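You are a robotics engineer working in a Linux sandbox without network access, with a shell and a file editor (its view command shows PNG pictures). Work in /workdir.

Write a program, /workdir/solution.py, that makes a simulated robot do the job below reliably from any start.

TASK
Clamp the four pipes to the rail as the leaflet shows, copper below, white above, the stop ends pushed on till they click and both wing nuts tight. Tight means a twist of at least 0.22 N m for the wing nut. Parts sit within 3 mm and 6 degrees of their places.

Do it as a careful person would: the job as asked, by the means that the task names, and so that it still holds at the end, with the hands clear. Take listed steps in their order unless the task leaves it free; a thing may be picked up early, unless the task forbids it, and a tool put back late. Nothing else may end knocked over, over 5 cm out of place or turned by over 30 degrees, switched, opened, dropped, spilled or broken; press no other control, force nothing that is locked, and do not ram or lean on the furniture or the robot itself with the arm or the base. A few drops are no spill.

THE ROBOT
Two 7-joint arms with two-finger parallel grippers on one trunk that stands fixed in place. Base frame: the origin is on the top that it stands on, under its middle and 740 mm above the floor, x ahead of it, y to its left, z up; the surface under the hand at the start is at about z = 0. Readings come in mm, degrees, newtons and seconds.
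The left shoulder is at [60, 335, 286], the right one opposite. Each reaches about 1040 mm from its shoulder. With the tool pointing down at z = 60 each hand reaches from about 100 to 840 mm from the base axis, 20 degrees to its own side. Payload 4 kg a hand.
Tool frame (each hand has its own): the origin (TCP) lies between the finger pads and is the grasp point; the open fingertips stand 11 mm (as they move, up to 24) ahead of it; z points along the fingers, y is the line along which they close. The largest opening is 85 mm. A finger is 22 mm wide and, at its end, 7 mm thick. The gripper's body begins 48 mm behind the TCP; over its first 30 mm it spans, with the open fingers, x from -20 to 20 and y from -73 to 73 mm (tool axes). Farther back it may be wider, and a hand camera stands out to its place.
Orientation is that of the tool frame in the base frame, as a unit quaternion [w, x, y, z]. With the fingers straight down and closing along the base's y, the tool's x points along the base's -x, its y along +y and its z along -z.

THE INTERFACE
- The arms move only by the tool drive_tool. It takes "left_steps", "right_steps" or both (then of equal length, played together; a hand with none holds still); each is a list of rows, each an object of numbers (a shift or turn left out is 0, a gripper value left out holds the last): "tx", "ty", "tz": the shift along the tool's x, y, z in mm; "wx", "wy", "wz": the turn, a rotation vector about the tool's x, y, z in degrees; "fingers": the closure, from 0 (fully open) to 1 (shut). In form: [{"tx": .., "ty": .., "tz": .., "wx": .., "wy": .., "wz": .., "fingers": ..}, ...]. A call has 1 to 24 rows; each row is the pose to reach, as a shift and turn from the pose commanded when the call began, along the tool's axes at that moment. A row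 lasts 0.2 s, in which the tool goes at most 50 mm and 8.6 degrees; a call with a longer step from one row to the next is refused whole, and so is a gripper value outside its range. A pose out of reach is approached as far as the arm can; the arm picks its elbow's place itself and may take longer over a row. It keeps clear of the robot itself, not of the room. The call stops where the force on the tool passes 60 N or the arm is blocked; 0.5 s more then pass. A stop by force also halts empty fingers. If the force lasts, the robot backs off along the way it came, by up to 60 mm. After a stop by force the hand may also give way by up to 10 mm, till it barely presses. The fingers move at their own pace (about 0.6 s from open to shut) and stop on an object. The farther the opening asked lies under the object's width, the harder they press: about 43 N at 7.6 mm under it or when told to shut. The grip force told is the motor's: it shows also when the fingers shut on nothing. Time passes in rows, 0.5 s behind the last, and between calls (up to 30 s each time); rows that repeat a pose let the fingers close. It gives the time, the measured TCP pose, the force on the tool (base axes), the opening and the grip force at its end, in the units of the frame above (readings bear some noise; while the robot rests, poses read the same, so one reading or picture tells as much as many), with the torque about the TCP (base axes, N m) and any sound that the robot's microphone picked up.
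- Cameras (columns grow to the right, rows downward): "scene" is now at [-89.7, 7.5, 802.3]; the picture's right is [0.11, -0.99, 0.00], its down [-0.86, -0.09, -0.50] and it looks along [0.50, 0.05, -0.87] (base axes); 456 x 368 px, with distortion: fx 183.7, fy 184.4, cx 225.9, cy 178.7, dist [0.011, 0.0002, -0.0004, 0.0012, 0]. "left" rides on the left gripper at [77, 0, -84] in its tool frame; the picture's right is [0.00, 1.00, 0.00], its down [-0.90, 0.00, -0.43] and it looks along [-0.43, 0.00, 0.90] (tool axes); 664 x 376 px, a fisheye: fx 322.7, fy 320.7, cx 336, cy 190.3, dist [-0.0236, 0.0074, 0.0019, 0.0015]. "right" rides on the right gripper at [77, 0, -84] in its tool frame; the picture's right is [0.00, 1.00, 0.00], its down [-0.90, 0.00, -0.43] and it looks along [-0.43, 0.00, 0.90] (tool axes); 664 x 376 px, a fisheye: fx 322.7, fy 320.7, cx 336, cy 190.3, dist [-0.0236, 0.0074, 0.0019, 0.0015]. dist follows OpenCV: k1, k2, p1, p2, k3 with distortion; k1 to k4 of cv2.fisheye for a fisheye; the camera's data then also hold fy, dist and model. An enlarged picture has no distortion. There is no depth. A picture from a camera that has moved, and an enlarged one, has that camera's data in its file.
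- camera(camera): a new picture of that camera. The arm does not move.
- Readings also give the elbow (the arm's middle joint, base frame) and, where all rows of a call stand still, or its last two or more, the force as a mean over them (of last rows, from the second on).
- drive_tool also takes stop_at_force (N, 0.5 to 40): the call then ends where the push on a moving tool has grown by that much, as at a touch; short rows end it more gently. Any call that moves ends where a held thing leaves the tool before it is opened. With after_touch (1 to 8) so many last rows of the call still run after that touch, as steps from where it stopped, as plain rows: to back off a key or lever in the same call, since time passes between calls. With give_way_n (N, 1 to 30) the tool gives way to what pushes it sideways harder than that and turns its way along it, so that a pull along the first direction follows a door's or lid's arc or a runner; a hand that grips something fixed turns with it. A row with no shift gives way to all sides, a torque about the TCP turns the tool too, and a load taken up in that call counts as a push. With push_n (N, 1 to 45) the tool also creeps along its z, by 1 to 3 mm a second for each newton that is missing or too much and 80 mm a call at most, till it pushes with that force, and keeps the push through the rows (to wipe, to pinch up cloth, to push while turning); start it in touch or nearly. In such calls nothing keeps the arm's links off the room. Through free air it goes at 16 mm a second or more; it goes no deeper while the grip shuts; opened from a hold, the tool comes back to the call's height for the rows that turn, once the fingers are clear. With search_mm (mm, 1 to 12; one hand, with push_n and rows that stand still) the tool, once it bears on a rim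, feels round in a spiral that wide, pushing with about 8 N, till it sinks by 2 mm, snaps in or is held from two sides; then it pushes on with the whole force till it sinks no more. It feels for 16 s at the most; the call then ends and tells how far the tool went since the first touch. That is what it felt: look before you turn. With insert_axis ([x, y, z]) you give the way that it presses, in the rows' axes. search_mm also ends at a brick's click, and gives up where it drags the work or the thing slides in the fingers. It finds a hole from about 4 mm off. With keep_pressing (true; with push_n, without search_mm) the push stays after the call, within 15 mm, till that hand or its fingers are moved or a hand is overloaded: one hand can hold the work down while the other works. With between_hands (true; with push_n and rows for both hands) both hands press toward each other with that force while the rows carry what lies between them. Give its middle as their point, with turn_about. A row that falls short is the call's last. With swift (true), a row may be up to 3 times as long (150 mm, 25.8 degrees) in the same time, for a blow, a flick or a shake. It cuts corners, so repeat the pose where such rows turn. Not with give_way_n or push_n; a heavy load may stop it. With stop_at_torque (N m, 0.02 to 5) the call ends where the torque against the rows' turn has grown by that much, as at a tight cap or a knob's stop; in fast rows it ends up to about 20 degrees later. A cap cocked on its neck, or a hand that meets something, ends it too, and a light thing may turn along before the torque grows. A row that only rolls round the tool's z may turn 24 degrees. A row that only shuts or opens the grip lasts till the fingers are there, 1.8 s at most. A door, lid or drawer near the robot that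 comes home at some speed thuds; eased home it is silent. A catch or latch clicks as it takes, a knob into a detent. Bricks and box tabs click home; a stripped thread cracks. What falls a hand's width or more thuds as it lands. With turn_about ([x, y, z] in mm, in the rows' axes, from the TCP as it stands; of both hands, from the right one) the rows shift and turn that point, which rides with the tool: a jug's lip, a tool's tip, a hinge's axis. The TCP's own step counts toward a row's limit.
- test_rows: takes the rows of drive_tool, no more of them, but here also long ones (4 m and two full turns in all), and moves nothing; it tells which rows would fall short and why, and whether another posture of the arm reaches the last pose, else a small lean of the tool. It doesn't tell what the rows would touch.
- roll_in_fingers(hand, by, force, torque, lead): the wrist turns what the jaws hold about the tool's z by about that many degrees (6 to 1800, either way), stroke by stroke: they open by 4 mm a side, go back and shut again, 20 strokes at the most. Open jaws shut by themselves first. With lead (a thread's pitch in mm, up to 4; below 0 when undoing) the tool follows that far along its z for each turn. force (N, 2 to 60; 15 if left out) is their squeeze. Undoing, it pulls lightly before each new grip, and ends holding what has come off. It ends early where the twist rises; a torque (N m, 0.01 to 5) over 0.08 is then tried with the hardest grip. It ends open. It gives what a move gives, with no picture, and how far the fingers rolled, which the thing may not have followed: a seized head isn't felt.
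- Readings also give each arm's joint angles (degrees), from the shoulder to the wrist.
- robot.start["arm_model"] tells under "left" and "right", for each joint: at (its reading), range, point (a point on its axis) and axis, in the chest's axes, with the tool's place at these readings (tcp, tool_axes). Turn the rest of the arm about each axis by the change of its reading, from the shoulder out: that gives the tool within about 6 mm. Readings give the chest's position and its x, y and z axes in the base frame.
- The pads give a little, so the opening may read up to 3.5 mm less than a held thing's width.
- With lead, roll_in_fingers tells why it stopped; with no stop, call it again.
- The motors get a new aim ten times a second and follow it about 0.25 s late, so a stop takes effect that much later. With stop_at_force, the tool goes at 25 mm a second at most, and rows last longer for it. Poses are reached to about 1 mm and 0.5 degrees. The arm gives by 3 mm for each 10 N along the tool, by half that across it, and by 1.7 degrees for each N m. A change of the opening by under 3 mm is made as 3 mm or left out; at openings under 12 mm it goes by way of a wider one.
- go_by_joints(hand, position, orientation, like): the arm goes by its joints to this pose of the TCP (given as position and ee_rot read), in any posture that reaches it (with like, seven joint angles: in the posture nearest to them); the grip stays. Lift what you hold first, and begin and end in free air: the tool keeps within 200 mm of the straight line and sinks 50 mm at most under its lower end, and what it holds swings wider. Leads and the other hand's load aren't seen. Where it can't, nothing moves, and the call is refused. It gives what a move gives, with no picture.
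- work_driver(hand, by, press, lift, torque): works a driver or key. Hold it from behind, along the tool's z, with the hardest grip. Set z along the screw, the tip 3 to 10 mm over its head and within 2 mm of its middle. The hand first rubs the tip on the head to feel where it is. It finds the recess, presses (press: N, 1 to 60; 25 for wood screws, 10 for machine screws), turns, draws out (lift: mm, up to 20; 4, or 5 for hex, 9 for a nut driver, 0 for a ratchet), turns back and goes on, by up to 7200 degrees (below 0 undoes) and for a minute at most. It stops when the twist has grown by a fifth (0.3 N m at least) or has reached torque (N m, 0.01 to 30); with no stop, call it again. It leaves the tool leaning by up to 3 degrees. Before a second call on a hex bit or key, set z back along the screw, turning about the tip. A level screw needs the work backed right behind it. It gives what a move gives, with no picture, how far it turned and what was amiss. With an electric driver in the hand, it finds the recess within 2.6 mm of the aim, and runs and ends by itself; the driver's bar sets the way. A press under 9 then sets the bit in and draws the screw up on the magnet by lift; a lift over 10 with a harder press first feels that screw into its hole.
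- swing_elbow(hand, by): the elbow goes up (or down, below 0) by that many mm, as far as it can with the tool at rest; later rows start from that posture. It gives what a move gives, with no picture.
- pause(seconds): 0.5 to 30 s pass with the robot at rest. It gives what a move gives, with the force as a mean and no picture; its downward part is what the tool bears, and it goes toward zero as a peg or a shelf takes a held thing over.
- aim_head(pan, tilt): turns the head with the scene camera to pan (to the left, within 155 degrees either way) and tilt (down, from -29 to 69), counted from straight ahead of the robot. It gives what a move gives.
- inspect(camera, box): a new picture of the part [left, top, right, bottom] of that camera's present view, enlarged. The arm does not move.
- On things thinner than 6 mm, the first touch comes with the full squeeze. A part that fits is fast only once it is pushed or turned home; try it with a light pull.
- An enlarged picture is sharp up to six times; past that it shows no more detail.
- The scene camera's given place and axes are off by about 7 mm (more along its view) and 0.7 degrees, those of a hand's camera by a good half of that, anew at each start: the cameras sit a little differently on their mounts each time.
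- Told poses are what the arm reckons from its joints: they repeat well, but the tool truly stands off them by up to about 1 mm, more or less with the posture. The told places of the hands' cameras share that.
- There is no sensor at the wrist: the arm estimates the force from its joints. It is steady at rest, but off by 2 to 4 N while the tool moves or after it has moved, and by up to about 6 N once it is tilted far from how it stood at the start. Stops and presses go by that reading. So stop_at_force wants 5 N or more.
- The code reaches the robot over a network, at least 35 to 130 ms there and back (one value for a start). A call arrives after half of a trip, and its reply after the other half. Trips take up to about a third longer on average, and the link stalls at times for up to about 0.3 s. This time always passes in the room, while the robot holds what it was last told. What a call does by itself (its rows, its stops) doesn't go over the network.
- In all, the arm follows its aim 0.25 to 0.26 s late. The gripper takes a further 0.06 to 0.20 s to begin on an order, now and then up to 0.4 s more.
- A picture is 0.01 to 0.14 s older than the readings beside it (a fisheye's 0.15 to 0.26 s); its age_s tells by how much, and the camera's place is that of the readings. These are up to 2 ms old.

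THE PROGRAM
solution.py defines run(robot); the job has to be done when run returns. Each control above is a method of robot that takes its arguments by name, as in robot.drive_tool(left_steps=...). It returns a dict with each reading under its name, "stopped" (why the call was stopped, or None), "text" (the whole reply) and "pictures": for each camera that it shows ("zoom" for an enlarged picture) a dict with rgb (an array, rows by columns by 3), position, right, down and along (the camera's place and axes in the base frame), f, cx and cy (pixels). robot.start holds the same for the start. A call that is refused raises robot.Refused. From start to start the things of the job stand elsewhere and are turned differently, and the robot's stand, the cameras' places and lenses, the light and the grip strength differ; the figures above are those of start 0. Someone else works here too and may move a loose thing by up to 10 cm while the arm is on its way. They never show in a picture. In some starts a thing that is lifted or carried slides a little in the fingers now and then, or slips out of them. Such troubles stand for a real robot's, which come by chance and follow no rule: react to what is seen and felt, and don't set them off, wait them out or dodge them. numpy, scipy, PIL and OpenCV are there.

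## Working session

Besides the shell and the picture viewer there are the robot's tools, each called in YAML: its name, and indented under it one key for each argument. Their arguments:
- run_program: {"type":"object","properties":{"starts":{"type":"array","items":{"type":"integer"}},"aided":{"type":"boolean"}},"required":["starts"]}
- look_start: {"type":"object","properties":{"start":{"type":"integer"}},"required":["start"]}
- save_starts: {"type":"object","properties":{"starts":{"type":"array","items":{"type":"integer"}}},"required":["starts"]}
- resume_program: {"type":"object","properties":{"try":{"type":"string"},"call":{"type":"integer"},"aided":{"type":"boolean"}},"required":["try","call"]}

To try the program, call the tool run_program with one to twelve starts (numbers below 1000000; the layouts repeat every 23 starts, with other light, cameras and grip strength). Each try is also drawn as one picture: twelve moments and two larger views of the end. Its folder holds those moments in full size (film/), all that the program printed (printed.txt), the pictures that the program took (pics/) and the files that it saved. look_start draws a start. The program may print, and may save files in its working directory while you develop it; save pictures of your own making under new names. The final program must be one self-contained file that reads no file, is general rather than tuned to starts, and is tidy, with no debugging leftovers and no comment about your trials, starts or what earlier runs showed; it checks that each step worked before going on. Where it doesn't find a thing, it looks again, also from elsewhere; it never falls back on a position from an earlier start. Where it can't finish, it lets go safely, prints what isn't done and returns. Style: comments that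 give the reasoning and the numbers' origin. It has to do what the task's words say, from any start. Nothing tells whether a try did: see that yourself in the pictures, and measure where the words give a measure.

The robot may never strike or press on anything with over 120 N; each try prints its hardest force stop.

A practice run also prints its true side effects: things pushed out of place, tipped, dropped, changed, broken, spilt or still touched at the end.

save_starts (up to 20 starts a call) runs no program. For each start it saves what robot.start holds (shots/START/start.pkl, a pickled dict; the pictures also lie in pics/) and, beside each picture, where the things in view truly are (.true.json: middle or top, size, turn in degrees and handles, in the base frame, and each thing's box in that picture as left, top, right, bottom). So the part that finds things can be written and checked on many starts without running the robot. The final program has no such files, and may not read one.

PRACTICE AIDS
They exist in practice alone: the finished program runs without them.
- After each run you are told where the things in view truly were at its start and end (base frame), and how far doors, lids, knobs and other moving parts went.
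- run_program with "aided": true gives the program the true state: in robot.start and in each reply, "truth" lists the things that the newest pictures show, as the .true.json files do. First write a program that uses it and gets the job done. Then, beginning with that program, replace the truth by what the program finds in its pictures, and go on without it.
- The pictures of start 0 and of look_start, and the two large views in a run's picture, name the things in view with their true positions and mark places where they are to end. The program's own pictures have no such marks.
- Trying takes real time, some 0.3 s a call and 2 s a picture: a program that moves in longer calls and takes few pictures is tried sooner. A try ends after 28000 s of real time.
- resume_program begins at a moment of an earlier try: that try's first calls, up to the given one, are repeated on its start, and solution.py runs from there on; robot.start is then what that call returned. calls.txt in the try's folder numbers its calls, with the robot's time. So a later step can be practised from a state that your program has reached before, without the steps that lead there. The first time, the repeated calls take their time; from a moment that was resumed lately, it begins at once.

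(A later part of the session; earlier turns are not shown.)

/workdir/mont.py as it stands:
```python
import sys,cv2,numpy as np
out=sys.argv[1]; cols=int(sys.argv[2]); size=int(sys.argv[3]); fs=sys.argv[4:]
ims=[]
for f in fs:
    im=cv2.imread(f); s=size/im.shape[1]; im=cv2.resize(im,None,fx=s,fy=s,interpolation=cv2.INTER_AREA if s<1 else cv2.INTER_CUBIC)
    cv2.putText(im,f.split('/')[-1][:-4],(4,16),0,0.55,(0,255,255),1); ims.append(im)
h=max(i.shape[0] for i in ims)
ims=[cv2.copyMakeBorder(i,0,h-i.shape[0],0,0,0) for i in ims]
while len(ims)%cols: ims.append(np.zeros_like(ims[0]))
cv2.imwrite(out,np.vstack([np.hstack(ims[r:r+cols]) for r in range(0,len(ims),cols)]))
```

```bash
cd /workdir && cat show.sh x_log.py x_fault.py fault.py stray_dev.py st.py scan.py dev.py rs.py; ls runs | tail -20
```

```text
#!/bin/sh
# show.sh run from_call to_call
grep -v -e stroke -e '  push' -e '^\[[0-9]* [0-9]*s\]      ' -e '^Setback' -e '  short' -e '~~' /workdir/runs/$1/printed.txt | sed 's/np.float32//g;s/np.float64//g;s/((/(/g;s/))/)/g;s/  */ /g' | awk -v a=$2 -v b=$3 '/^\[/{n=substr($1,2)+0} n>=a && n<=b' | cut -c1-${4:-125}
import pickle, time, traceback
np.set_printoptions(precision=2,suppress=True,linewidth=200)
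LIMIT=2600; VERBOSE=True; JOB=[None]; NCALL=[0]; T0=time.time()
def log(*a,fit=None):
    a=[str(x).replace("np.float32","").replace("np.float64","") if isinstance(x,list) else x for x in a]
    j=JOB[0]
    print(f"[{NCALL[0]} {j.arms[0].readings['time_s']:.0f}s]",*[round(float(x),2) if isinstance(x,(float,np.floating)) else x for x in a],flush=True)
    if fit is not None:
        im=fit.picture.rgb[:,:,::-1].copy(); w=getattr(fit,'weights',np.zeros(len(fit.points)))
        if len(w)!=len(fit.points): w=np.zeros(len(fit.points))
        for p,q in zip(fit.pixels(fit.change) if len(w) else [],w): cv2.circle(im,(int(p[0]*16),int(p[1]*16)),16,(255,255,0) if q>.5 else (0,0,255),-1,cv2.LINE_AA,4)
        keepfit(fit); cv2.imwrite(f"fit_{NCALL[0]:04d}.jpg",im)
_oi=Fit.__init__
def _ni(self,*a): self.args=a; _oi(self,*a)
Fit.__init__=_ni
def mname(m):
    for k in [RAIL,*NEEDED]:
        if k.model is m: return k.name
    for o in range(90):
        if finger_model(o) is m: return o
def keepfit(f):
    p,m,g,ab,sl,*r=f.args
    pickle.dump(dict(png=cv2.imencode('.png',p.rgb)[1],pic={k:v for k,v in vars(p).items() if k not in ('rgb','blurs')},model=mname(m),rest=(g,ab,sl),
       screens=[(mname(b[0]),b[1]) for b in (r[0] if r else []) if mname(b[0]) is not None],trials=r[1] if len(r)>1 else None),open(f'fit_{NCALL[0]:04d}.pkl','wb'))
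class Counted:
    def __init__(s,r): s.r=r; s.start=r.start; s.Refused=r.Refused
    def __getattr__(s,n):
        def f(**k):
            NCALL[0]+=1
            out=getattr(s.r,n)(**k)
            if out.get('time_s',0)>s.start['time_s']+LIMIT: raise Hopeless('TEST TIME LIMIT')
            if n!='test_rows' and (out.get('heard') or out.get('stopped') and 'stop_at' not in str(k.keys())): print('   !!',NCALL[0],n,out.get('heard'),out.get('stopped'))
            if n=='test_rows' and 'every row' not in out['text']: print('   ??',NCALL[0],out['text'][:170]) if 'debug' not in globals() else 0
            if n=='drive_tool' and VERBOSE and ('short' in out['text'] or 'reach' in out['text']): print('   ~~',NCALL[0],out['text'][:300].replace('\n',' '),out['left_joint angles'],out['right_joint angles'],out['right_elbow'],out['left_elbow'])
            return out
        return f
KINDS={k.name:k for k in NEEDED}
def save(job,i):
    T=job.table; pk=lambda ps:[(p.kind.name,p.pose,p.trust,p.guesses) for p in ps]
    pickle.dump(dict(i=i,call=NCALL[0],bare=np.packbits(T.bare),top=np.packbits(T.top),rail=T.rail,leaflet=[(b.model.solids[0].low,b.model.solids[0].high,b.pose) for b in T.leaflet],
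      stands=[(b.model is RACK,b.pose) for b in T.stands],loose=pk(T.loose),fitted=pk(T.fitted),arms=[(a.correction,a.rail,a.mount,a.aim,None,{k:v for k,v in a.lens.items() if k!='rgb'}) for a in job.arms]),open(f'state_{i:02d}.pkl','wb'))
    print('SAVED',i,'call',NCALL[0],'cpu',round(time.process_time()),'wall',round(time.time()-T0))
def restore(robot,d):
    st=robot.start; st.setdefault('pictures',{})
    for side,a in zip(('left','right'),d['arms']): st['pictures'][side]=dict(a[5],rgb=np.zeros((376,664,3),np.uint8))
    job=Job(robot); T=job.table; sh=T.bare.shape; up=lambda ps:[Part(KINDS[n],p,t,g) for n,p,t,g in ps]
    T.bare=np.unpackbits(d['bare'])[:T.bare.size].reshape(sh)>0; T.top=np.unpackbits(d['top'])[:T.bare.size].reshape(sh); T.rail=d['rail']
    T.leaflet=[Body(Model([block(l[0],h[0],l[1],h[1],l[2],h[2])]),p) for l,h,p in d['leaflet']]; T.stands=[Body(RACK if r else BATTEN,p) for r,p in d['stands']]
    T.loose,T.fitted=up(d['loose']),up(d['fitted'])
    for a,x in zip(job.arms,d['arms']): a.correction,a.rail,a.mount,a.aim=x[:4]
    NCALL[0]=d['call']
    return job
STATE=None
def run(robot):
    if "debug" in globals(): return debug(robot)
    robot=Counted(robot); first=0
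    if STATE:
        import base64,zlib; d=pickle.loads(zlib.decompress(base64.b64decode(STATE))); JOB[0]=job=restore(robot,d); first=d['i']
    else:
        JOB[0]=job=Job(robot); job.survey()
        for a in job.arms: log('cal',twist(a.correction),twist(a.rail))
        for p in job.table.loose: log(' ',p.kind.name,p.pose[:3,3].round(),p.trust)
    for i,(kind,goal) in list(enumerate(STEPS))[first:]:
        save(job,i)
        try: job.fit(kind,goal)
        except (Setback,Hopeless) as e: traceback.print_exc(); print('SETBACK',e); return
    for a in job.arms:
        with contextlib.suppress(Setback): job.park(a)
    log('DONE')
def keep_sighting(kind,point,picture,things):
    out=[]
    for (m,p),c in things:
        out.append((mname(m) if mname(m) is not None else ('robot',[b.model for b in ROBOT_BODIES].index(m)) if m in [b.model for b in ROBOT_BODIES] else ('leaf',m.solids[0].low,m.solids[0].high),p,c))
    pickle.dump(dict(kind=kind.name,point=point,png=cv2.imencode('.png',picture.rgb)[1],pic={k:v for k,v in vars(picture).items() if k not in ('rgb','blurs')},things=out),open(f'sight_{NCALL[0]:04d}.pkl','wb'))
    cv2.imwrite(f'sight_{NCALL[0]:04d}.jpg',picture.rgb[:,:,::-1])

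# practice only: drop parts on purpose
MODES=__MODES__
LIMIT=3600
def debug(robot):
    key=tuple(np.round(robot.start['pictures']['scene']['position'],0)); mode=MODES.get(key,'full'); rng=np.random.default_rng(int(abs(sum(key))*7)+__SEED__)
    robot=Counted(robot); JOB[0]=job=Job(robot); job.survey(); log('MODE',mode)
    for a in job.arms: log('cal',twist(a.correction),twist(a.rail))
    def drop(arm,why):
        name=arm.load.kind.name; arm.load=None; log('INJECT',why,name,arm.aim[:3,3]); arm.grip(min(arm.width+25,85)); arm.drive([raised(arm.aim,25)])
        raise Setback(f'injected {why} of {name}')
    if mode=='nut':
        for n in range(40):
            if job.arms[0].readings['time_s']>2100: break
            try:
                plan=job.fetch(NUT,STEPS[17][1],job.arms); arm=plan.arm; log('GOT',n)
                cost,spot=job.table.free_spots(arm.aim[:2,3])[0]
                job.go_to_any(arm,[tool_pose([*spot,140],yaw,pitch)@spin(X,roll) for yaw in rng.uniform(0,360,6) for pitch,roll in [(rng.choice([-55,-50,40]),rng.uniform(-25,25))]])
                arm.move([at_height(arm.aim,rng.uniform(50,75))]); drop(arm,'drop')
            except Setback as e:
                log('SETBACK',e); job.regroup(); job.recover(NUT)
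        return
    row=[0]; rise,travel=Arm.rise,Job.travel
    def newrise(arm):
        if arm.load and row[0]<2 and rng.random()<0.4:
            row[0]+=1; arm.drive([raised(arm.aim,rng.uniform(15,45))]); drop(arm,'lift')
        if arm.load: row[0]=0
        rise(arm)
    def newtravel(self,arm,goal,*a,**k):
        if arm.load and not arm.load.kind.is_round and rng.random()<0.10:
            self.park(self.other(arm)); path=self.route(arm,goal,(),arm.opening); arm.move(path[:max(1,int(len(path)*rng.uniform(.4,1)))]); drop(arm,'transit')
        travel(self,arm,goal,*a,**k)
    Arm.rise,Job.travel=newrise,newtravel
    for i,(kind,goal) in enumerate(STEPS):
        save(job,i)
        try: job.fit(kind,goal)
        except (Setback,Hopeless) as e: traceback.print_exc(limit=-3); print('SETBACK',e); return
    log('DONE')
# fault.py seed nutstart... : build the drop test
import sys,pickle,numpy as np,subprocess
m={tuple(float(x) for x in np.round(pickle.load(open(f'/workdir/shots/{i}/start.pkl','rb'))['pictures']['scene']['position'],0)):'nut' for i in sys.argv[2:]}
subprocess.run(['/workdir/build.sh','x_log.py'])
open('/workdir/solution.py','a').write(open('/workdir/x_fault.py').read().replace('__MODES__',repr(m)).replace('__SEED__',sys.argv[1]))
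exec(open('/workdir/dev.py').read())
import time
KN={k.name:k for k in [RAIL,*NEEDED]}
def loadsight(path):
    d=pickle.load(open(path,'rb')); p=Picture.__new__(Picture); vars(p).update(d['pic'],rgb=cv2.imdecode(d['png'],1),blurs={})
    def M(n):
        if isinstance(n,int): return finger_model(n)
        if isinstance(n,str): return KN[n].model
        if n[0]=='robot': return ROBOT_BODIES[n[1]].model
        return Model([block(n[1][0],n[2][0],n[1][1],n[2][1],n[1][2],n[2][2])])
    return KN[d['kind']],d['point'],p,[(Body(M(n),q),c) for n,q,c in d['things']]
def groups(run):
    fs=sorted(glob.glob(f'/workdir/runs/{run}/sight_*.pkl')); out=[]
    for f in fs:
        n=int(f[-8:-4]); pt=pickle.load(open(f,'rb'))['point']
        if out and len(out[-1])<3 and n-out[-1][-1][0]<8 and np.allclose(pt,out[-1][-1][2]): out[-1].append((n,f,pt))
        else: out.append([(n,f,pt)])
    return [[f for _,f,_ in g] for g in out]
def crop(p,place,model,r=45,size=330):
    c=p.project(place[:3,3]); s=r*p.pixels_per_mm(place[:3,3]); k=size/(2*s)
    A=np.array([[k,0,size/2-k*c[0]],[0,k,size/2-k*c[1]]]); im=cv2.warpAffine(p.rgb[:,:,::-1].copy(),A,(size,size),flags=cv2.INTER_CUBIC)
    pts,_=visible_edges(p,model,place,[])
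    for q in p.project(apply(place,pts))@A[:,:2].T+A[:,2]: cv2.circle(im,(int(q[0]*16),int(q[1]*16)),12,(255,255,0),-1,cv2.LINE_AA,4)
    return im
def topof(run):
    d=pickle.load(open(sorted(glob.glob(f'/workdir/runs/{run}/state_*.pkl'))[-1],'rb')); return np.unpackbits(d['top'])[:GROUND[...,0].size].reshape(GROUND.shape[:2])
def log(*a,**k): print('   ',*[str(x).replace('np.float32','').replace('np.float64','') for x in a])
def tryall(run,sel=slice(None),r=45):
    ims=[]; top=topof(run)
    for g in (groups(run)[sel] if isinstance(sel,slice) else [groups(run)[i] for i in sel]):
        S=[loadsight(f) for f in g]; kind,pt=S[0][:2]; t=time.time()
        part=find_stray(kind,[Sighting(p,kind,top,th) for _,_,p,th in S],pt); print(g[0][-27:],kind.name,round(time.time()-t),(part.pose[2,:3],part.pose[:3,3]) if part else None)
        if part: ims+=[crop(p,part.pose,kind.model,kind.model.radius+22,230) for _,_,p,_ in S]+[np.zeros((230,230,3),np.uint8)]*(3-len(S))
    return ims
# offline job from a saved state: job=offline('035_start14',15)
exec(open('/workdir/dev.py').read())
_x=open('/workdir/x_log.py').read()
exec(_x[_x.index('KINDS='):_x.index('STATE=None')]); NCALL=[0]
class Fake:
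    class Refused(Exception): pass
def offline(run,i):
    r=Fake(); r.start=pickle.load(open(f"/workdir/shots/{int(run.split('start')[1])%23}/start.pkl",'rb'))
    return restore(r,pickle.load(open(f'/workdir/runs/{run}/state_{i:02d}.pkl','rb')))
# offline: best plan cost for each true part in each layout, with the other parts left out
exec(open('/workdir/st.py').read())
import truthlib
NAME={'green clamp half':GREEN,'black middle clamp':BLACK,'clamp cover plate':COVER,'copper pipe length':COPPER,'white pipe length':WHITE,'wing nut':NUT,'pipe stop end':STOP_END}
def parts(i):
    out=[];rail=None
    for t in truthlib.truth(i):
        k=NAME.get(t['name'])
        if k: out.append(Part(k,pose([*t['centre'][:2],0],Z*(t['yaw']+90))@k.rests[0]))
    return out
if __name__=='__main__':
  for i in range(23):
    r=Fake(); r.start=pickle.load(open(f"/workdir/shots/{i}/start.pkl",'rb')); job=Job(r); T=job.table
    T.rail=pose((418,-110,0),Z*135)
    for a in job.arms: a.rail=T.rail; a.aim=tool_pose((400,0,300),0)
    T.assembly=lambda *a,**k:[]
    line=[]
    for p in parts(i):
        goal=[g for k,g in STEPS if k is p.kind][0]
        pl=job.planner.choose([p],goal,job.arms); base=6*turns_needed(p.kind,p.pose,goal)
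        near=min(np.hypot(*(p.pose[:2,3]-(60,330))),np.hypot(*p.pose[:2,3]))<175
        if pl is None or pl.cost-base>5 or near: line.append(f"{p.kind.name[:5]}({p.pose[0,3]:.0f},{p.pose[1,3]:.0f}):"+(f"{pl.arm.side[0]}{pl.cost-base:.0f}" if pl else 'NONE'))
    print(i,' '.join(line))
import glob, json, pickle, sys, os
SRC=sorted(glob.glob('/workdir/src/*.py'))
open('/workdir/joined.py','w').write(''.join(open(f).read() for f in SRC)); exec(compile(open('/workdir/joined.py').read(),'/workdir/joined.py','exec'))
def log(*a,**k): pass
np.set_printoptions(precision=2,suppress=True,linewidth=150)
def loadpic(path):
    if path.endswith('.pkl'): return pickle.load(open(path,'rb'))
    d=json.load(open(path[:-4]+'.json')); d['rgb']=cv2.imread(path)[:,:,::-1].copy(); return d
def draw(fit,im=None,k=1):
    if im is None: im=cv2.resize(fit.picture.rgb[:,:,::-1],None,fx=k,fy=k,interpolation=cv2.INTER_CUBIC)
    w=getattr(fit,'weights',np.zeros(len(fit.points)))
    if len(w)!=len(fit.points): w=np.zeros(len(fit.points))
    for p,a in zip(fit.pixels(fit.change),w):
        q=((p+.5)*k-.5)*16
        cv2.circle(im,(int(q[0]),int(q[1])),16,(255,255,0) if a>.5 else (0,0,255),-1,cv2.LINE_AA,4)
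    return im
def sheet(ims,cols,path,size=None):
    if size: ims=[cv2.resize(i,None,fx=size/i.shape[1],fy=size/i.shape[1],interpolation=cv2.INTER_AREA) for i in ims]
    h=max(i.shape[0] for i in ims); w=max(i.shape[1] for i in ims)
    ims=[cv2.copyMakeBorder(i,0,h-i.shape[0],0,w-i.shape[1],0) for i in ims]
    while len(ims)%cols: ims.append(np.zeros_like(ims[0]))
    cv2.imwrite(path,np.vstack([np.hstack(ims[r:r+cols]) for r in range(0,len(ims),cols)]))

def loadfit(path):
    d=pickle.load(open(path,'rb')); p=Picture.__new__(Picture); vars(p).update(d['pic'],rgb=cv2.imdecode(d['png'],1),blurs={})
    M=lambda n: finger_model(n) if isinstance(n,int) else {k.name:k for k in [RAIL,*NEEDED]}[n].model
    return [p,M(d['model']),*d['rest'],[Body(M(n),q) for n,q in d['screens']],d['trials']]
# rs.py run step : build a solution that resumes from the saved state; prints the call number
import sys,pickle,base64,zlib,subprocess
raw=open(f'/workdir/runs/{sys.argv[1]}/state_{int(sys.argv[2]):02d}.pkl','rb').read()
s=open('/workdir/x_log.py').read().replace('STATE=None','STATE='+repr(base64.b64encode(zlib.compress(raw)).decode()))
open('/workdir/x_res.py','w').write(s); subprocess.run(['/workdir/build.sh','x_res.py']); print('call',pickle.loads(raw)['call'])
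035_start13
035_start14
035_start15
035_start16
036_start13
037_start13
038_start17
038_start18
038_start19
038_start20
038_start21
038_start22
038_start37
039_start10
039_start17
039_start21
039_start4
039_start5
039_start7
039_start8
```

```bash
cd /workdir && ./show.sh 039_start8 960 1130 170 | head -60; ls runs/039_start8 | grep -v -e '^fit_' -e '^sight' | head -40
```

```text
[960 1599s] entry [0. 0.] -0.06 [-0.1 0.5 0.4]
[961 1602s] seat -0.06 [0.6 1.8 2.8]
[966 1605s] review green clamp half 0.84 0.99 [ 0.76 0.1 -0.4 0.14 0.36 0.68]
SAVED 14 call 966 cpu 341 wall 1996
[969 1616s] examine cover 0.99 [-0.03 -1.05 -0. -0. 0. 0.78]
[969 1616s] pick right cover 3.72 [340.44 163.49 34.96] [-157.6 15. ] 50 True
[978 1632s] in hand cover 0.99 [-0.93 -1.16 1.26 -0. -0.21 -0. ] 30
[980 1636s] entry [0. 0.] -0.29 [-1. 0.1 0.6]
[981 1638s] seat -1.57 [-2. 3.3 4.6]
[986 1642s] review cover 0.64 0.99 [-0.42 -0.64 -0.2 -0.19 0.02 -0.09]
SAVED 15 call 986 cpu 354 wall 2047
[989 1649s] examine cover 1.0 [ 1.76 -0.42 -0. 0. -0. 0.23]
[989 1649s] pick right cover 2.64 [311.32 223.96 32.93] [22.15 0. ] 50 True
[1001 1674s] in hand cover 1.0 [ 0.73 -1.19 1.06 -0. -0.28 0. ] 30
[1003 1678s] entry [0. 0.] 0.18 [-0.3 0.7 1.7]
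[1004 1680s] seat -1.03 [0.2 0.3 2.2]
[1009 1684s] review cover 0.69 0.99 [ 0.54 0.56 -0.24 -0.12 0.05 0.07]
SAVED 16 call 1009 cpu 361 wall 2097
[1012 1688s] examine wing nut 0.97 [ 1.67 0.2 -0.19 0.44 -3.7 6.81]
[1012 1688s] pick right wing nut 7.28 [548.42 -22.71 25.02] [-185.56 15. ] 62 False
[1018 1698s] set down 2.64 [510. 35. 8.3] [-240. -60.]
[1020 1703s] INJECT transit wing nut [518.43 23.7 134.24]
 !! 1021 drive_tool thud None
[1022 1705s] SETBACK injected transit of wing nut
[1033 1717s] review wing nut 0.21 0.75 [-0.44 0.31 0.3 0. -0. 6.18]
[1042 1730s] stray wing nut [(0.5), (0.2), (0.49), (0.22), (0.49), (0.22), (0.49), (0.21), (0.49), (0.16)]
[1053 1768s] examine wing nut 0.86 [ 3.55 1.45 -1.09 2.37 -6.09 -1.35]
[1053 1768s] pick right wing nut 8.27 [500.53 117.1 22.68] [-241.73 0. ] 62 False
 !! 1058 drive_tool thud stopped in row 1 (right hand): the held thing left the tool; the commanded pose is now the measured one
 !! 1059 drive_tool thud, thud None
[1059 1778s] SETBACK the right hand closed to 0 mm instead of 42
[1069 1790s] review wing nut 0.21 0.76 [-0.96 -0.99 8.44 -0. -0. -2.87]
[1078 1803s] stray wing nut []
calls.txt
film
film.png
pics
printed.txt
solution.py
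state_00.pkl
state_01.pkl
state_02.pkl
state_03.pkl
state_04.pkl
state_05.pkl
state_06.pkl
state_07.pkl
state_08.pkl
state_09.pkl
state_10.pkl
state_11.pkl
state_12.pkl
state_13.pkl
state_14.pkl
state_15.pkl
state_16.pkl
```

```bash
cd /workdir && ./show.sh 039_start17 0 2000 150 | grep -v -e 'in hand' -e INJECT -e 'SETBACK injected' | head -120
```

```text
[92 163s] MODE nut
[92 163s] cal [-1.86 0.45 -0.15 0.29 -0.1 -0.16] [ 416.69 -148.55 -0.08 0. 0. 134.98]
[92 163s] cal [ 3.46 0.79 -2.1 0.12 -0.49 0.05] [ 417. -148.63 0.03 0. 0. 134.77]
[96 172s] examine wing nut 0.95 [ 9.13 2.73 3.76 9.69 -41.18 16.57]
[101 189s] examine wing nut 0.94 [-0.78 -0.01 -0.08 0. -0.34 -0.87]
[101 189s] pick left wing nut 6.66 [605.86 -70.98 24.09] [-152.59 -45. ] 62 False
[108 201s] set down 3.78 [580. -35. 8.31] [-120. 45.]
[118 216s] examine wing nut 0.97 [ -0.09 0.45 0. -0.18 -0.01 -178.61]
[118 216s] pick left wing nut 0.27 [580.16 -34.57 27.19] [-209.84 0. ] 38 True
[124 226s] GOT 0
[140 247s] examine wing nut 0.94 [ 0.78 -0.06 0.09 -0.34 -4.22 -3.87]
[140 247s] pick left wing nut 7.35 [ 276.44 -186.59 25.04] [65.93 15. ] 62 False
[146 257s] set down 4.72 [580. -35. 8.3] [ 60. -60.]
[156 275s] examine wing nut 0.97 [ 1.38 3.81 0. -0. 0. 178.4 ]
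[156 275s] pick left wing nut 0.28 [583.07 -32.36 27.18] [-210.93 0. ] 38 True
[162 284s] GOT 1
[183 311s] examine wing nut 0.96 [ 1.33 0.15 -0. -0. -0. -179.15]
[183 311s] pick left wing nut 0.27 [ 272.98 -254.6 27.18] [62.4 0. ] 38 True
[190 326s] SETBACK the left hand closed to 0 mm instead of 18
[201 336s] examine wing nut 0.95 [-0.4 -0.36 0. 0. -0. 0.07]
[201 336s] pick left wing nut 0.27 [ 341.73 -244.08 27.18] [71.5 0. ] 38 True
[207 346s] GOT 3
[223 364s] examine wing nut 0.93 [ -0.17 -0.51 0. -0. 0. -179.09]
[223 364s] pick left wing nut 0.27 [ 259.79 -246.91 27.18] [-145.69 0. ] 38 True
[230 379s] GOT 4
[259 414s] examine wing nut 0.84 [ 0.39 -0.47 -0.67 -0. 0.14 -0.1 ]
[259 414s] pick left wing nut 18.27 [ 235.9 -280.73 22.96] [-120.15 0. ] 62 False
[266 426s] set down 6.07 [ 265. -245. 8.91] [-30. 32.86]
[278 453s] examine wing nut 0.9 [-0.2 0.15 6.03 32.85 -3.16 1.06]
[283 470s] examine wing nut 0.85 [-0.51 0.32 0.45 -0. -0.22 0.16]
[283 470s] pick right wing nut 13.87 [ 281.17 -256.12 24.19] [-33.56 -45. ] 62 False
[292 491s] set down 3.48 [ 265. -245. 8.3] [-240. 45.]
[306 517s] examine wing nut 0.94 [ -5.38 15.1 -0. 0. -0. -172.9 ]
[306 517s] pick left wing nut 0.28 [ 277.2 -255.39 27.18] [37.1 0. ] 38 True
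[313 538s] GOT 5
[322 553s] SETBACK the left arm didn't arrive: out of reach
[325 556s] set down 1.75 [ 265. -245. 8.3] [-210. 0.]
[341 580s] examine wing nut 0.96 [ -0.51 -0.65 0. 0. 0. 179.6 ]
[341 580s] pick left wing nut 0.27 [ 265.77 -244.69 27.18] [-210.4 0. ] 38 True
[347 590s] GOT 6
[371 624s] stray wing nut [(0.78), (0.8), (0.78), (0.8), (0.78), (0.8), (0.78), (0.8), (0.78), (0.8)]
[371 624s] pick left wing nut 0.89 [ 238.45 -334.72 24.36] [-269.94 0. ] 42 False
[378 645s] set down 5.27 [ 265. -245. 8.82] [ 60. -18.68]
[394 669s] examine wing nut 0.95 [ 1.44 0.01 0.72 0.02 -3. 18.93]
[394 669s] pick left wing nut 8.29 [ 261.6 -241.62 22.89] [-26.89 0. ] 62 False
[402 689s] SETBACK the left hand closed to 17 mm instead of 42
[413 705s] examine wing nut 0.96 [ -0.2 -0.4 0. -0. -0. -179.48]
[413 705s] pick left wing nut 0.27 [ 275.99 -263.33 27.18] [-264.18 0. ] 38 True
[419 715s] GOT 8
[436 737s] examine wing nut 0.91 [ 0.15 -0.1 -0.14 -0. 0.76 -0.53]
[436 737s] pick right wing nut 7.61 [ 280.05 -275.45 24.19] [-220.71 45. ] 62 False
[442 748s] set down 10.5 [ 265. -245. 8.3] [-60. -60.]
[455 772s] examine wing nut 0.94 [ 0.4 1.78 -0. 0. 0. 178.11]
[455 772s] pick left wing nut 0.27 [ 265.54 -246.74 27.18] [28.11 0. ] 38 True
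[462 786s] GOT 9
[482 786s] SETBACK the left arm has no way to [ 265. -245. 140.]
[485 799s] set down 1.5 [ 265. -245. 8.3] [30. 0.]
[498 812s] examine wing nut 0.9 [ 0.22 -0.36 0. 0. 0. -0.06]
[498 812s] pick left wing nut 0.27 [ 265.36 -245.2 27.18] [29.94 0. ] 38 True
[504 822s] GOT 10
[525 843s] examine wing nut 0.96 [ 1. 0.23 0. -0. 0. 179.67]
[525 843s] pick left wing nut 0.28 [ 252.23 -262.06 27.18] [73.55 0. ] 38 True
[531 853s] GOT 11
[551 872s] examine wing nut 0.97 [-0.23 -1.77 0. -0. 0. 0.07]
[551 872s] pick left wing nut 0.27 [ 248.41 -261.34 27.18] [-205.78 0. ] 38 True
[557 882s] GOT 12
 !! 569 drive_tool None stopped in row 5 (left hand): the arm was blocked (arm near the other arm); the commanded pose is now the measured one
Traceback (most recent call last):
 File "solution.py", line 2316, in debug
 arm.move([at_height(arm.aim,rng.uniform(50,75)]); drop(arm,'drop')
 File "solution.py", line 2308, in drop
 raise Setback(f'injected {why} of {name}')
<run_path>.Setback: injected drop of wing nut

During handling of the above exception, another exception occurred:

Traceback (most recent call last):
 File "solution.py", line 2277, in run
 if "debug" in globals(): return debug(robot)
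 File "solution.py", line 2318, in debug
 log('SETBACK',e); job.regroup(); job.recover(NUT)
 File "solution.py", line 2158, in regroup
 self.look_about(arm, spot)
 File "solution.py", line 1690, in look_about
 self.go_to_any(arm, lookouts)
 File "solution.py", line 1602, in go_to_any
 return self.travel(arm, goal)
 File "solution.py", line 1596, in travel
 arm.move(self.route(arm, goal, then, opening), opening)
 File "solution.py", line 1101, in move
 raise Setback(f"the {self.side} arm didn't arrive: {reply['stopped'] or 'out of reach'}")
<run_path>.Setback: the left arm didn't arrive: stopped in row 5 (left hand): the arm was blocked (arm near the other arm); the commanded pose is now 
```

```bash
cd /workdir && python mont.py o.png 3 500 runs/039_start8/fit_1053.jpg runs/039_start17/fit_0394.jpg runs/039_start17/fit_0259.jpg runs/039_start17/fit_0096.jpg runs/039_start17/fit_0101.jpg runs/039_start17/fit_0140.jpg; sed -n 1050,1062p runs/039_start8/calls.txt | cut -c1-300
```

```text
1050 1760.8 s camera
1051 1765.6 s test_rows
1052 1768.4 s drive_tool
1053 1768.4 s inspect
1054 1769.8 s test_rows
1055 1770.8 s drive_tool
1056 1772.0 s drive_tool
1057 1775.5 s drive_tool
1058 1777.2 s drive_tool
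1059 1778.3 s drive_tool
1060 1779.0 s drive_tool
1061 1780.0 s drive_tool
1062 1781.3 s drive_tool
```

View /workdir/o.png

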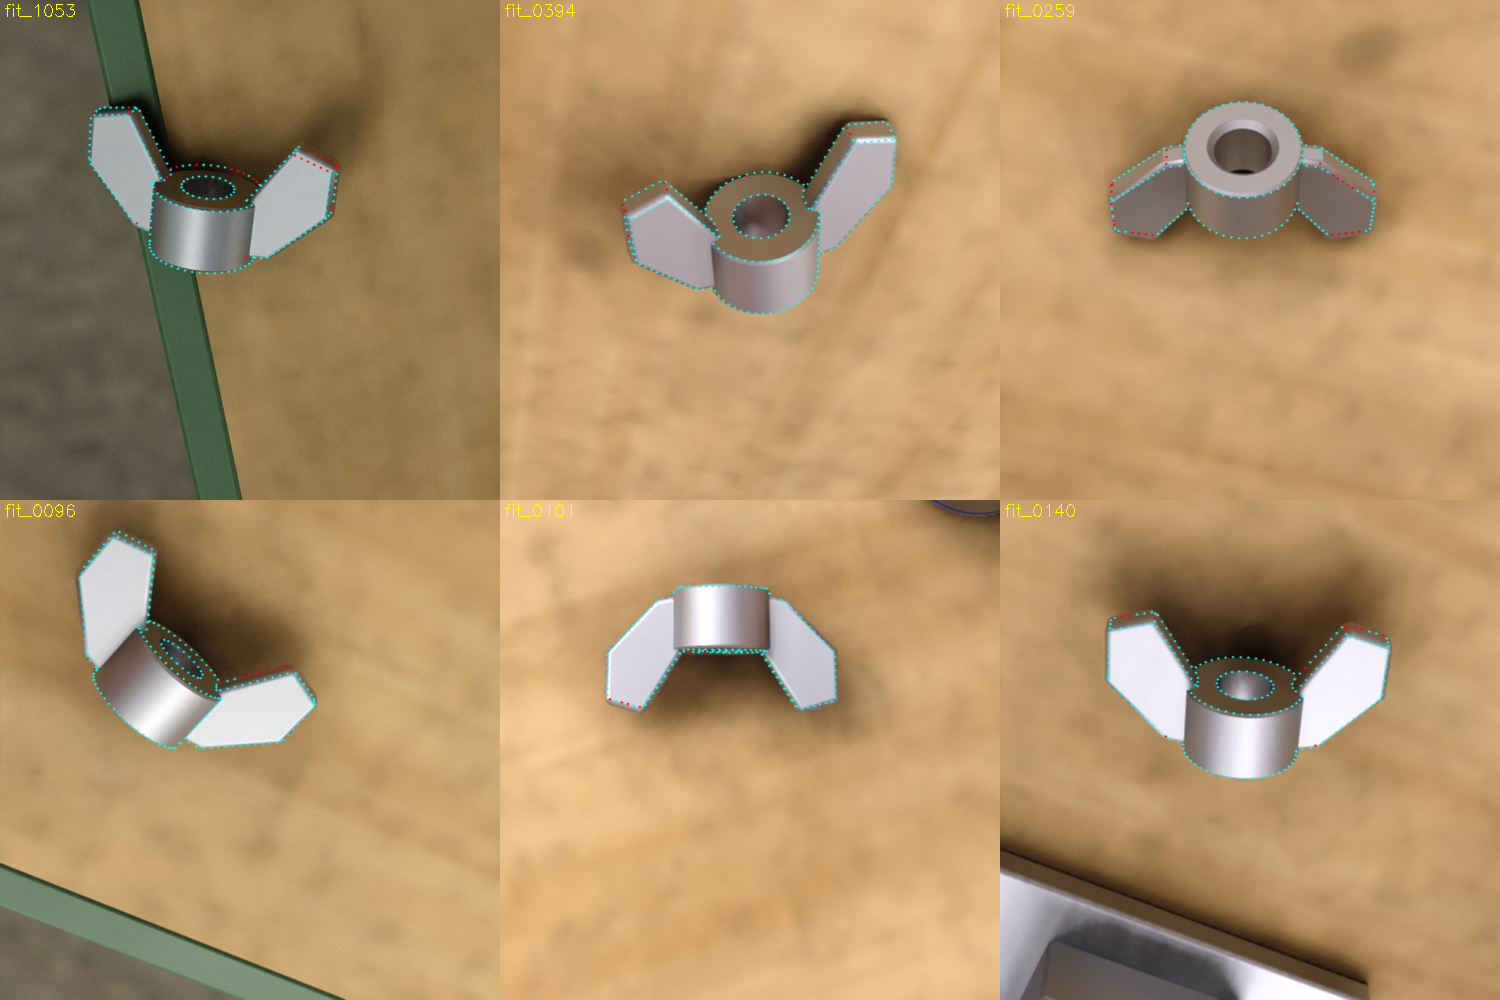

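```bash
cd /workdir && grep -h -H -e 'SETBACK' runs/03[3-9]*/printed.txt | grep -v injected | sed 's#runs/##;s#/printed.txt##' | cut -c1-150
```

```text
033_start2:[1011 1686s] SETBACK no wing nut could be got ready
033_start2:[1292 2201s] SETBACK no wing nut could be got ready
033_start2:SETBACK TEST TIME LIMIT
033_start3:[281 491s] SETBACK something is in the stop end's way
033_start3:[324 554s] SETBACK something is in the stop end's way
033_start3:[367 617s] SETBACK something is in the stop end's way
033_start3:[410 681s] SETBACK something is in the stop end's way
033_start3:[453 744s] SETBACK something is in the stop end's way
033_start3:[499 816s] SETBACK something is in the stop end's way
033_start3:[543 885s] SETBACK something is in the stop end's way
033_start3:SETBACK the stop end couldn't be fitted
034_start4:[639 968s] SETBACK the cover slipped out of the right hand
034_start4:SETBACK no cover is in sight and within reach
034_start5:[183 324s] SETBACK the right hand closed to 0 mm instead of 30
034_start5:[357 606s] SETBACK the black clamp slipped out of the right hand
034_start5:[457 762s] SETBACK the right arm has no way to [ 418. -114.  211.]
034_start5:SETBACK no wing nut is in sight and within reach
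034_start7:[99 184s] SETBACK the right hand closed to 0 mm instead of 30
034_start7:[668 1073s] SETBACK the wing nut slipped out of the right hand
034_start8:[101 172s] SETBACK the right hand closed to 0 mm instead of 30
034_start8:[432 684s] SETBACK the white pipe came to rest 10 mm off its height
034_start8:[480 755s] SETBACK the white pipe came to rest 9 mm off its height
034_start8:[514 809s] SETBACK the white pipe came to rest 10 mm off its height
034_start8:[547 860s] SETBACK the white pipe came to rest 12 mm off its height
034_start8:[580 912s] SETBACK the white pipe came to rest 13 mm off its height
034_start8:[614 965s] SETBACK the white pipe came to rest 10 mm off its height
034_start8:[647 1018s] SETBACK the white pipe came to rest 9 mm off its height
034_start8:SETBACK the white pipe couldn't be fitted
034_start9:[579 928s] SETBACK the green clamp half slipped out of the right hand
035_start10:[122 221s] SETBACK the green clamp half slipped out of the right hand
035_start10:[644 1080s] SETBACK the cover slipped out of the right hand
035_start10:[666 1104s] SETBACK the cover slipped out of the right hand
035_start10:SETBACK no cover is in sight and within reach
035_start11:[531 845s] SETBACK the right hand closed to 0 mm instead of 30
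035_start13:[114 201s] SETBACK the green clamp half slipped out of the right hand
035_start13:[613 981s] SETBACK the right arm didn't arrive: out of reach
035_start13:[890 1521s] SETBACK the green clamp half slipped out of the right hand
035_start13:SETBACK no green clamp half is in sight and within reach
035_start14:[296 499s] SETBACK the black clamp slipped out of the right hand
035_start14:[315 525s] SETBACK the right hand closed to 0 mm instead of 30
035_start14:[473 791s] SETBACK the white pipe slipped out of the right hand
035_start14:[656 1073s] SETBACK the green clamp half came to rest 3 mm off its height
035_start14:SETBACK no cover is in sight and within reach
035_start15:[693 1096s] SETBACK the right hand closed to 4 mm instead of 42
038_start17:[748 1261s] SETBACK the left hand closed to 0 mm instead of 42
038_start17:[1154 2373s] SETBACK no wing nut could be got ready
038_start17:SETBACK TEST TIME LIMIT
038_start18:[90 175s] SETBACK the green clamp half has shifted in the left hand
038_start19:[449 815s] SETBACK the stop end slipped out of the right hand
038_start19:SETBACK no stop end is in sight and within reach
038_start20:[368 608s] SETBACK the white pipe slipped out of the right hand
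038_start21:[153 285s] SETBACK the right hand closed to 11 mm instead of 17
038_start21:[172 316s] SETBACK the right hand closed to 17 mm instead of 42
038_start21:[197 368s] SETBACK the right hand closed to 28 mm instead of 42
038_start21:[222 425s] SETBACK the right hand closed to 28 mm instead of 42
038_start21:[247 486s] SETBACK the right hand closed to 28 mm instead of 42
038_start21:[272 548s] SETBACK the right hand closed to 28 mm instead of 42
038_start21:[766 1387s] SETBACK the left hand closed to 17 mm instead of 42
038_start21:SETBACK TEST TIME LIMIT
038_start22:[622 1000s] SETBACK the wing nut slipped out of the left hand
039_start10:SETBACK no stop end is in sight and within reach
039_start17:[190 326s] SETBACK the left hand closed to 0 mm instead of 18
039_start17:[322 553s] SETBACK the left arm didn't arrive: out of reach
039_start17:[402 689s] SETBACK the left hand closed to 17 mm instead of 42
039_start17:[482 786s] SETBACK the left arm has no way to [ 265. -245.  140.]
039_start17:    log('SETBACK',e); job.regroup(); job.recover(NUT)
039_start4:SETBACK no stop end is in sight and within reach
039_start5:[143 256s] SETBACK the right hand closed to 0 mm instead of 42
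039_start5:SETBACK no stop end is in sight and within reach
039_start7:[2185 3098s] SETBACK no wing nut could be got ready
039_start8:[272 454s] SETBACK the black clamp slipped out of the right hand
039_start8:[1059 1778s] SETBACK the right hand closed to 0 mm instead of 42
039_start8:SETBACK no wing nut is in sight and within reach
```

```bash
cd /workdir && ./show.sh 038_start19 330 420 170 | head -40; grep -n -A3 -B3 'left the tool' runs/038_start19/printed.txt | cut -c1-220 | head -30
```

```text
[338 598s] in hand black clamp 0.9 [-0.52 -0.09 2.11 -0. -0.31 0. ] 30
[340 603s] entry [0. 0.] -0.23 [-1.7 0.7 -0.9]
[341 607s] seat 0.95 [-2.7 1.5 1.9]
[346 612s] review black clamp 0.89 0.95 [-0.9 0.61 -0.08 0.48 0.41 0.09]
SAVED 7 call 346 cpu 115 wall 789
[349 617s] examine black clamp 0.93 [-1.45 -0.08 -0. -0. 0. 0.11]
[349 617s] pick right black clamp 1.68 [ 248.78 -170.26 47.96] [-109.97 15. ] 50 True
[358 630s] in hand black clamp 0.93 [-0.42 -0.05 1.05 -0. -0.73 0. ] 30
[360 634s] entry [0. 0.] -0.45 [-1.9 0. -0.9]
[361 639s] seat -0.05 [-2.2 1.5 0.8]
[366 643s] review black clamp 0.92 0.96 [ 0.81 -0.72 -0.24 0.68 0.01 -0.08]
SAVED 8 call 366 cpu 119 wall 834
[369 651s] examine white pipe 0.6 [ 0.21 0.39 -0. 0. -0. -0.25]
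[369 651s] pick right white pipe 0.98 [ 704.85 -380.37 38.19] [-128.39 0. ] 42 True
[379 670s] in hand white pipe 0.93 [-0. 0.13 0.52 -0. -0.28 0. ] 22
[381 674s] seat 0.24 [-3.2 -0.4 -0.3]
[386 680s] review white pipe 0.8 0.91 [-2.36 -0.59 0. 0. 0. -0.34]
SAVED 9 call 386 cpu 124 wall 874
[389 688s] examine white pipe 0.57 [-2.89 -0.07 -0. 0. 0. -0.04]
[401 706s] stray white pipe [(0.8), (0.93), (0.8), (0.93), (0.8), (0.92), (0.8), (0.92), (0.8), (0.91)]
[401 706s] pick right white pipe 1.07 [ 752.41 -417.22 39.75] [51.56 0. ] 46 False
[408 742s] set down 17.15 [440. 70. 13.12] [-240. 0.1]
[411 747s] in hand white pipe 0.99 [ 0. 0.01 1.11 -0. -0.07 -0. ] 22
157-[441 800s] pick right stop end 6.77 [ 627.06 -115.49   26.  ] [-34.02  45.  ] 50 False
158-[445 807s]   short 0.2 [-0.9  1.7 -1.3]
159-[447 810s] set down 3.0 [440.   70.   14.8] [-240.  -45.]
160:   !! 449 drive_tool thud stopped in row 20 (right hand): the held thing left the tool; the commanded pose is now the measured one
161-Setback: the stop end slipped out of the right hand.
162-[449 815s] SETBACK the stop end slipped out of the right hand
163-   !! 451 drive_tool thud, thud None
```

```bash
cd /workdir && ./show.sh 039_start21 90 400 150 | head -40; echo; ./show.sh 039_start7 90 500 150 | head -50
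```

```text
[98 178s] examine wing nut 0.9 [-0.03 0.04 1.37 2.4 14.53 -9.18]
[107 202s] examine wing nut 0.94 [ 1.79 -1.9 0.52 89.8 -3.51 -2.5 ]
Traceback (most recent call last):
 File "solution.py", line 2277, in run
 if "debug" in globals(): return debug(robot)
 File "solution.py", line 2313, in debug
 plan=job.fetch(NUT,STEPS[17][1],job.arms); arm=plan.arm; log('GOT',n)
 File "solution.py", line 1773, in fetch
 raise Hopeless(f"no {kind.name} is in sight and within reach")
<run_path>.Hopeless: no wing nut is in sight and within reach

[90 162s] MODE nut
[90 162s] cal [ 1.27 -0.2 -7.99 0.04 0.31 -0.08] [ 417.65 -148.29 -0.15 0. 0. 135.15]
[90 162s] cal [ 2.43 -3.63 -4.77 -0.06 0.14 0.43] [ 416.81 -148.54 -0. 0. 0. 134.99]
[95 172s] examine wing nut 0.91 [-1.54 -0.84 -2.25 -5.09 14.95 18.06]
[95 172s] pick left wing nut 7.48 [ 174.53 -124.57 24.93] [ 4.04 15. ] 62 False
[102 185s] set down 3.41 [615. -70. 8.32] [ 60. -60.]
[106 192s] in hand wing nut 0.9 [-0.82 -0.02 0.98 0. 2.37 -0. ] 42
[113 205s] examine wing nut 0.99 [ 1.01 4.55 -0. -0. -0. -1.48]
[113 205s] pick left wing nut 0.28 [618.27 -66.68 27.2 ] [-213.51 0. ] 38 True
[119 214s] GOT 0
[123 222s] INJECT drop wing nut [614.84 -70.28 56.87]
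[125 224s] SETBACK injected drop of wing nut
[169 246s] stray wing nut [(0.81), (0.73), (0.81), (0.73), (0.81), (0.73), (0.81), (0.73), (0.81), (0.73)]
[169 246s] pick left wing nut 2.58 [649.78 -49.53 26.32] [48.12 0. ] 62 False
[176 275s] set down 5.86 [615. -70. 8.89] [-90. 29.46]
[180 285s] in hand wing nut 0.98 [-0.02 0.17 -0.25 -0. 2.06 0. ] 42
[189 302s] examine wing nut 0.8 [ 2.6 0.01 0.39 -0. -1.97 17.82]
[189 302s] pick right wing nut 8.28 [617.44 -74.1 22.97] [87.49 0. ] 62 False
[196 317s] set down 1.76 [615. -70. 8.39] [-240. -60.]
[199 321s] in hand wing nut 0.44 [-1.83 0.03 1.53 0. 0.85 0. ] 41
[207 335s] examine wing nut 0.93 [ 2.88 8.89 0. -1.4 0.45 147.62]
[207 335s] pick right wing nut 0.28 [610.36 -61.89 27.27] [-164.62 0. ] 38 True
[213 350s] GOT 1
[216 355s] INJECT drop wing nut [615.15 -69.95 58.41]
[218 357s] SETBACK injected drop of wing nut
[228 368s] examine wing nut 0.97 [ -0.5 -0.1 0. 0. -0. 179.65]
[228 368s] pick right wing nut 0.28 [625.86 -90.68 27.18] [-258.66 0. ] 38 True
[236 384s] GOT 2
[239 388s] INJECT drop wing nut [615.06 -69.74 69.72]
[241 390s] SETBACK injected drop of wing nut
[251 401s] examine wing nut 0.98 [ 0.18 -0.44 -0. 0. 0. -1.7 ]
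[251 401s] pick right wing nut 0.27 [602.65 -47.82 27.18] [-201.51 0. ] 38 True
[257 412s] GOT 3
[260 416s] INJECT drop wing nut [615.04 -70.2 59.16]
[262 418s] SETBACK injected drop of wing nut
[273 434s] examine wing nut 0.97 [-0.16 -0.04 0. 0. -0. -0.96]
[273 434s] pick right wing nut 0.27 [624.81 -50.54 27.18] [-104.14 0. ] 38 True
[279 444s] GOT 4
[282 448s] INJECT drop wing nut [614.91 -69.85 65.47]
 !! 284 drive_tool thud, thud, thud None
[284 450s] SETBACK injected drop of wing nut
[302 476s] stray wing nut [(0.45), (0.27), (0.45), (0.13), (0.45), (-0.02), (0.43), (-0.02), (0.4), (0.17)]
[394 670s] stray wing nut [(0.59), (0.28), (0.59), (0.28), (0.58), (0.28), (0.57), (0.27), (0.55), (0.28)]
[398 684s] examine wing nut 0.97 [ 5.61 1.43 6.19 5.67 -55.13 12. ]
[398 684s] pick right wing nut 20.75 [471.45 -65.13 25.43] [-152.77 30. ] 62 False
[404 704s] set down 5.28 [615. -70. 8.81] [-90. 29.67]
[407 710s] in hand wing nut 0.94 [ 0.42 -0.22 -0.48 -0. 1.05 0. ] 42
[414 721s] examine wing nut 0.95 [-4.14 -0.04 0.25 -0. 0.2 17.79]
[414 721s] pick right wing nut 8.28 [610.87 -74.25 22.98] [-269.79 0. ] 62 False
[421 736s] set down 1.76 [615. -70. 8.3] [-240. -60.]
```

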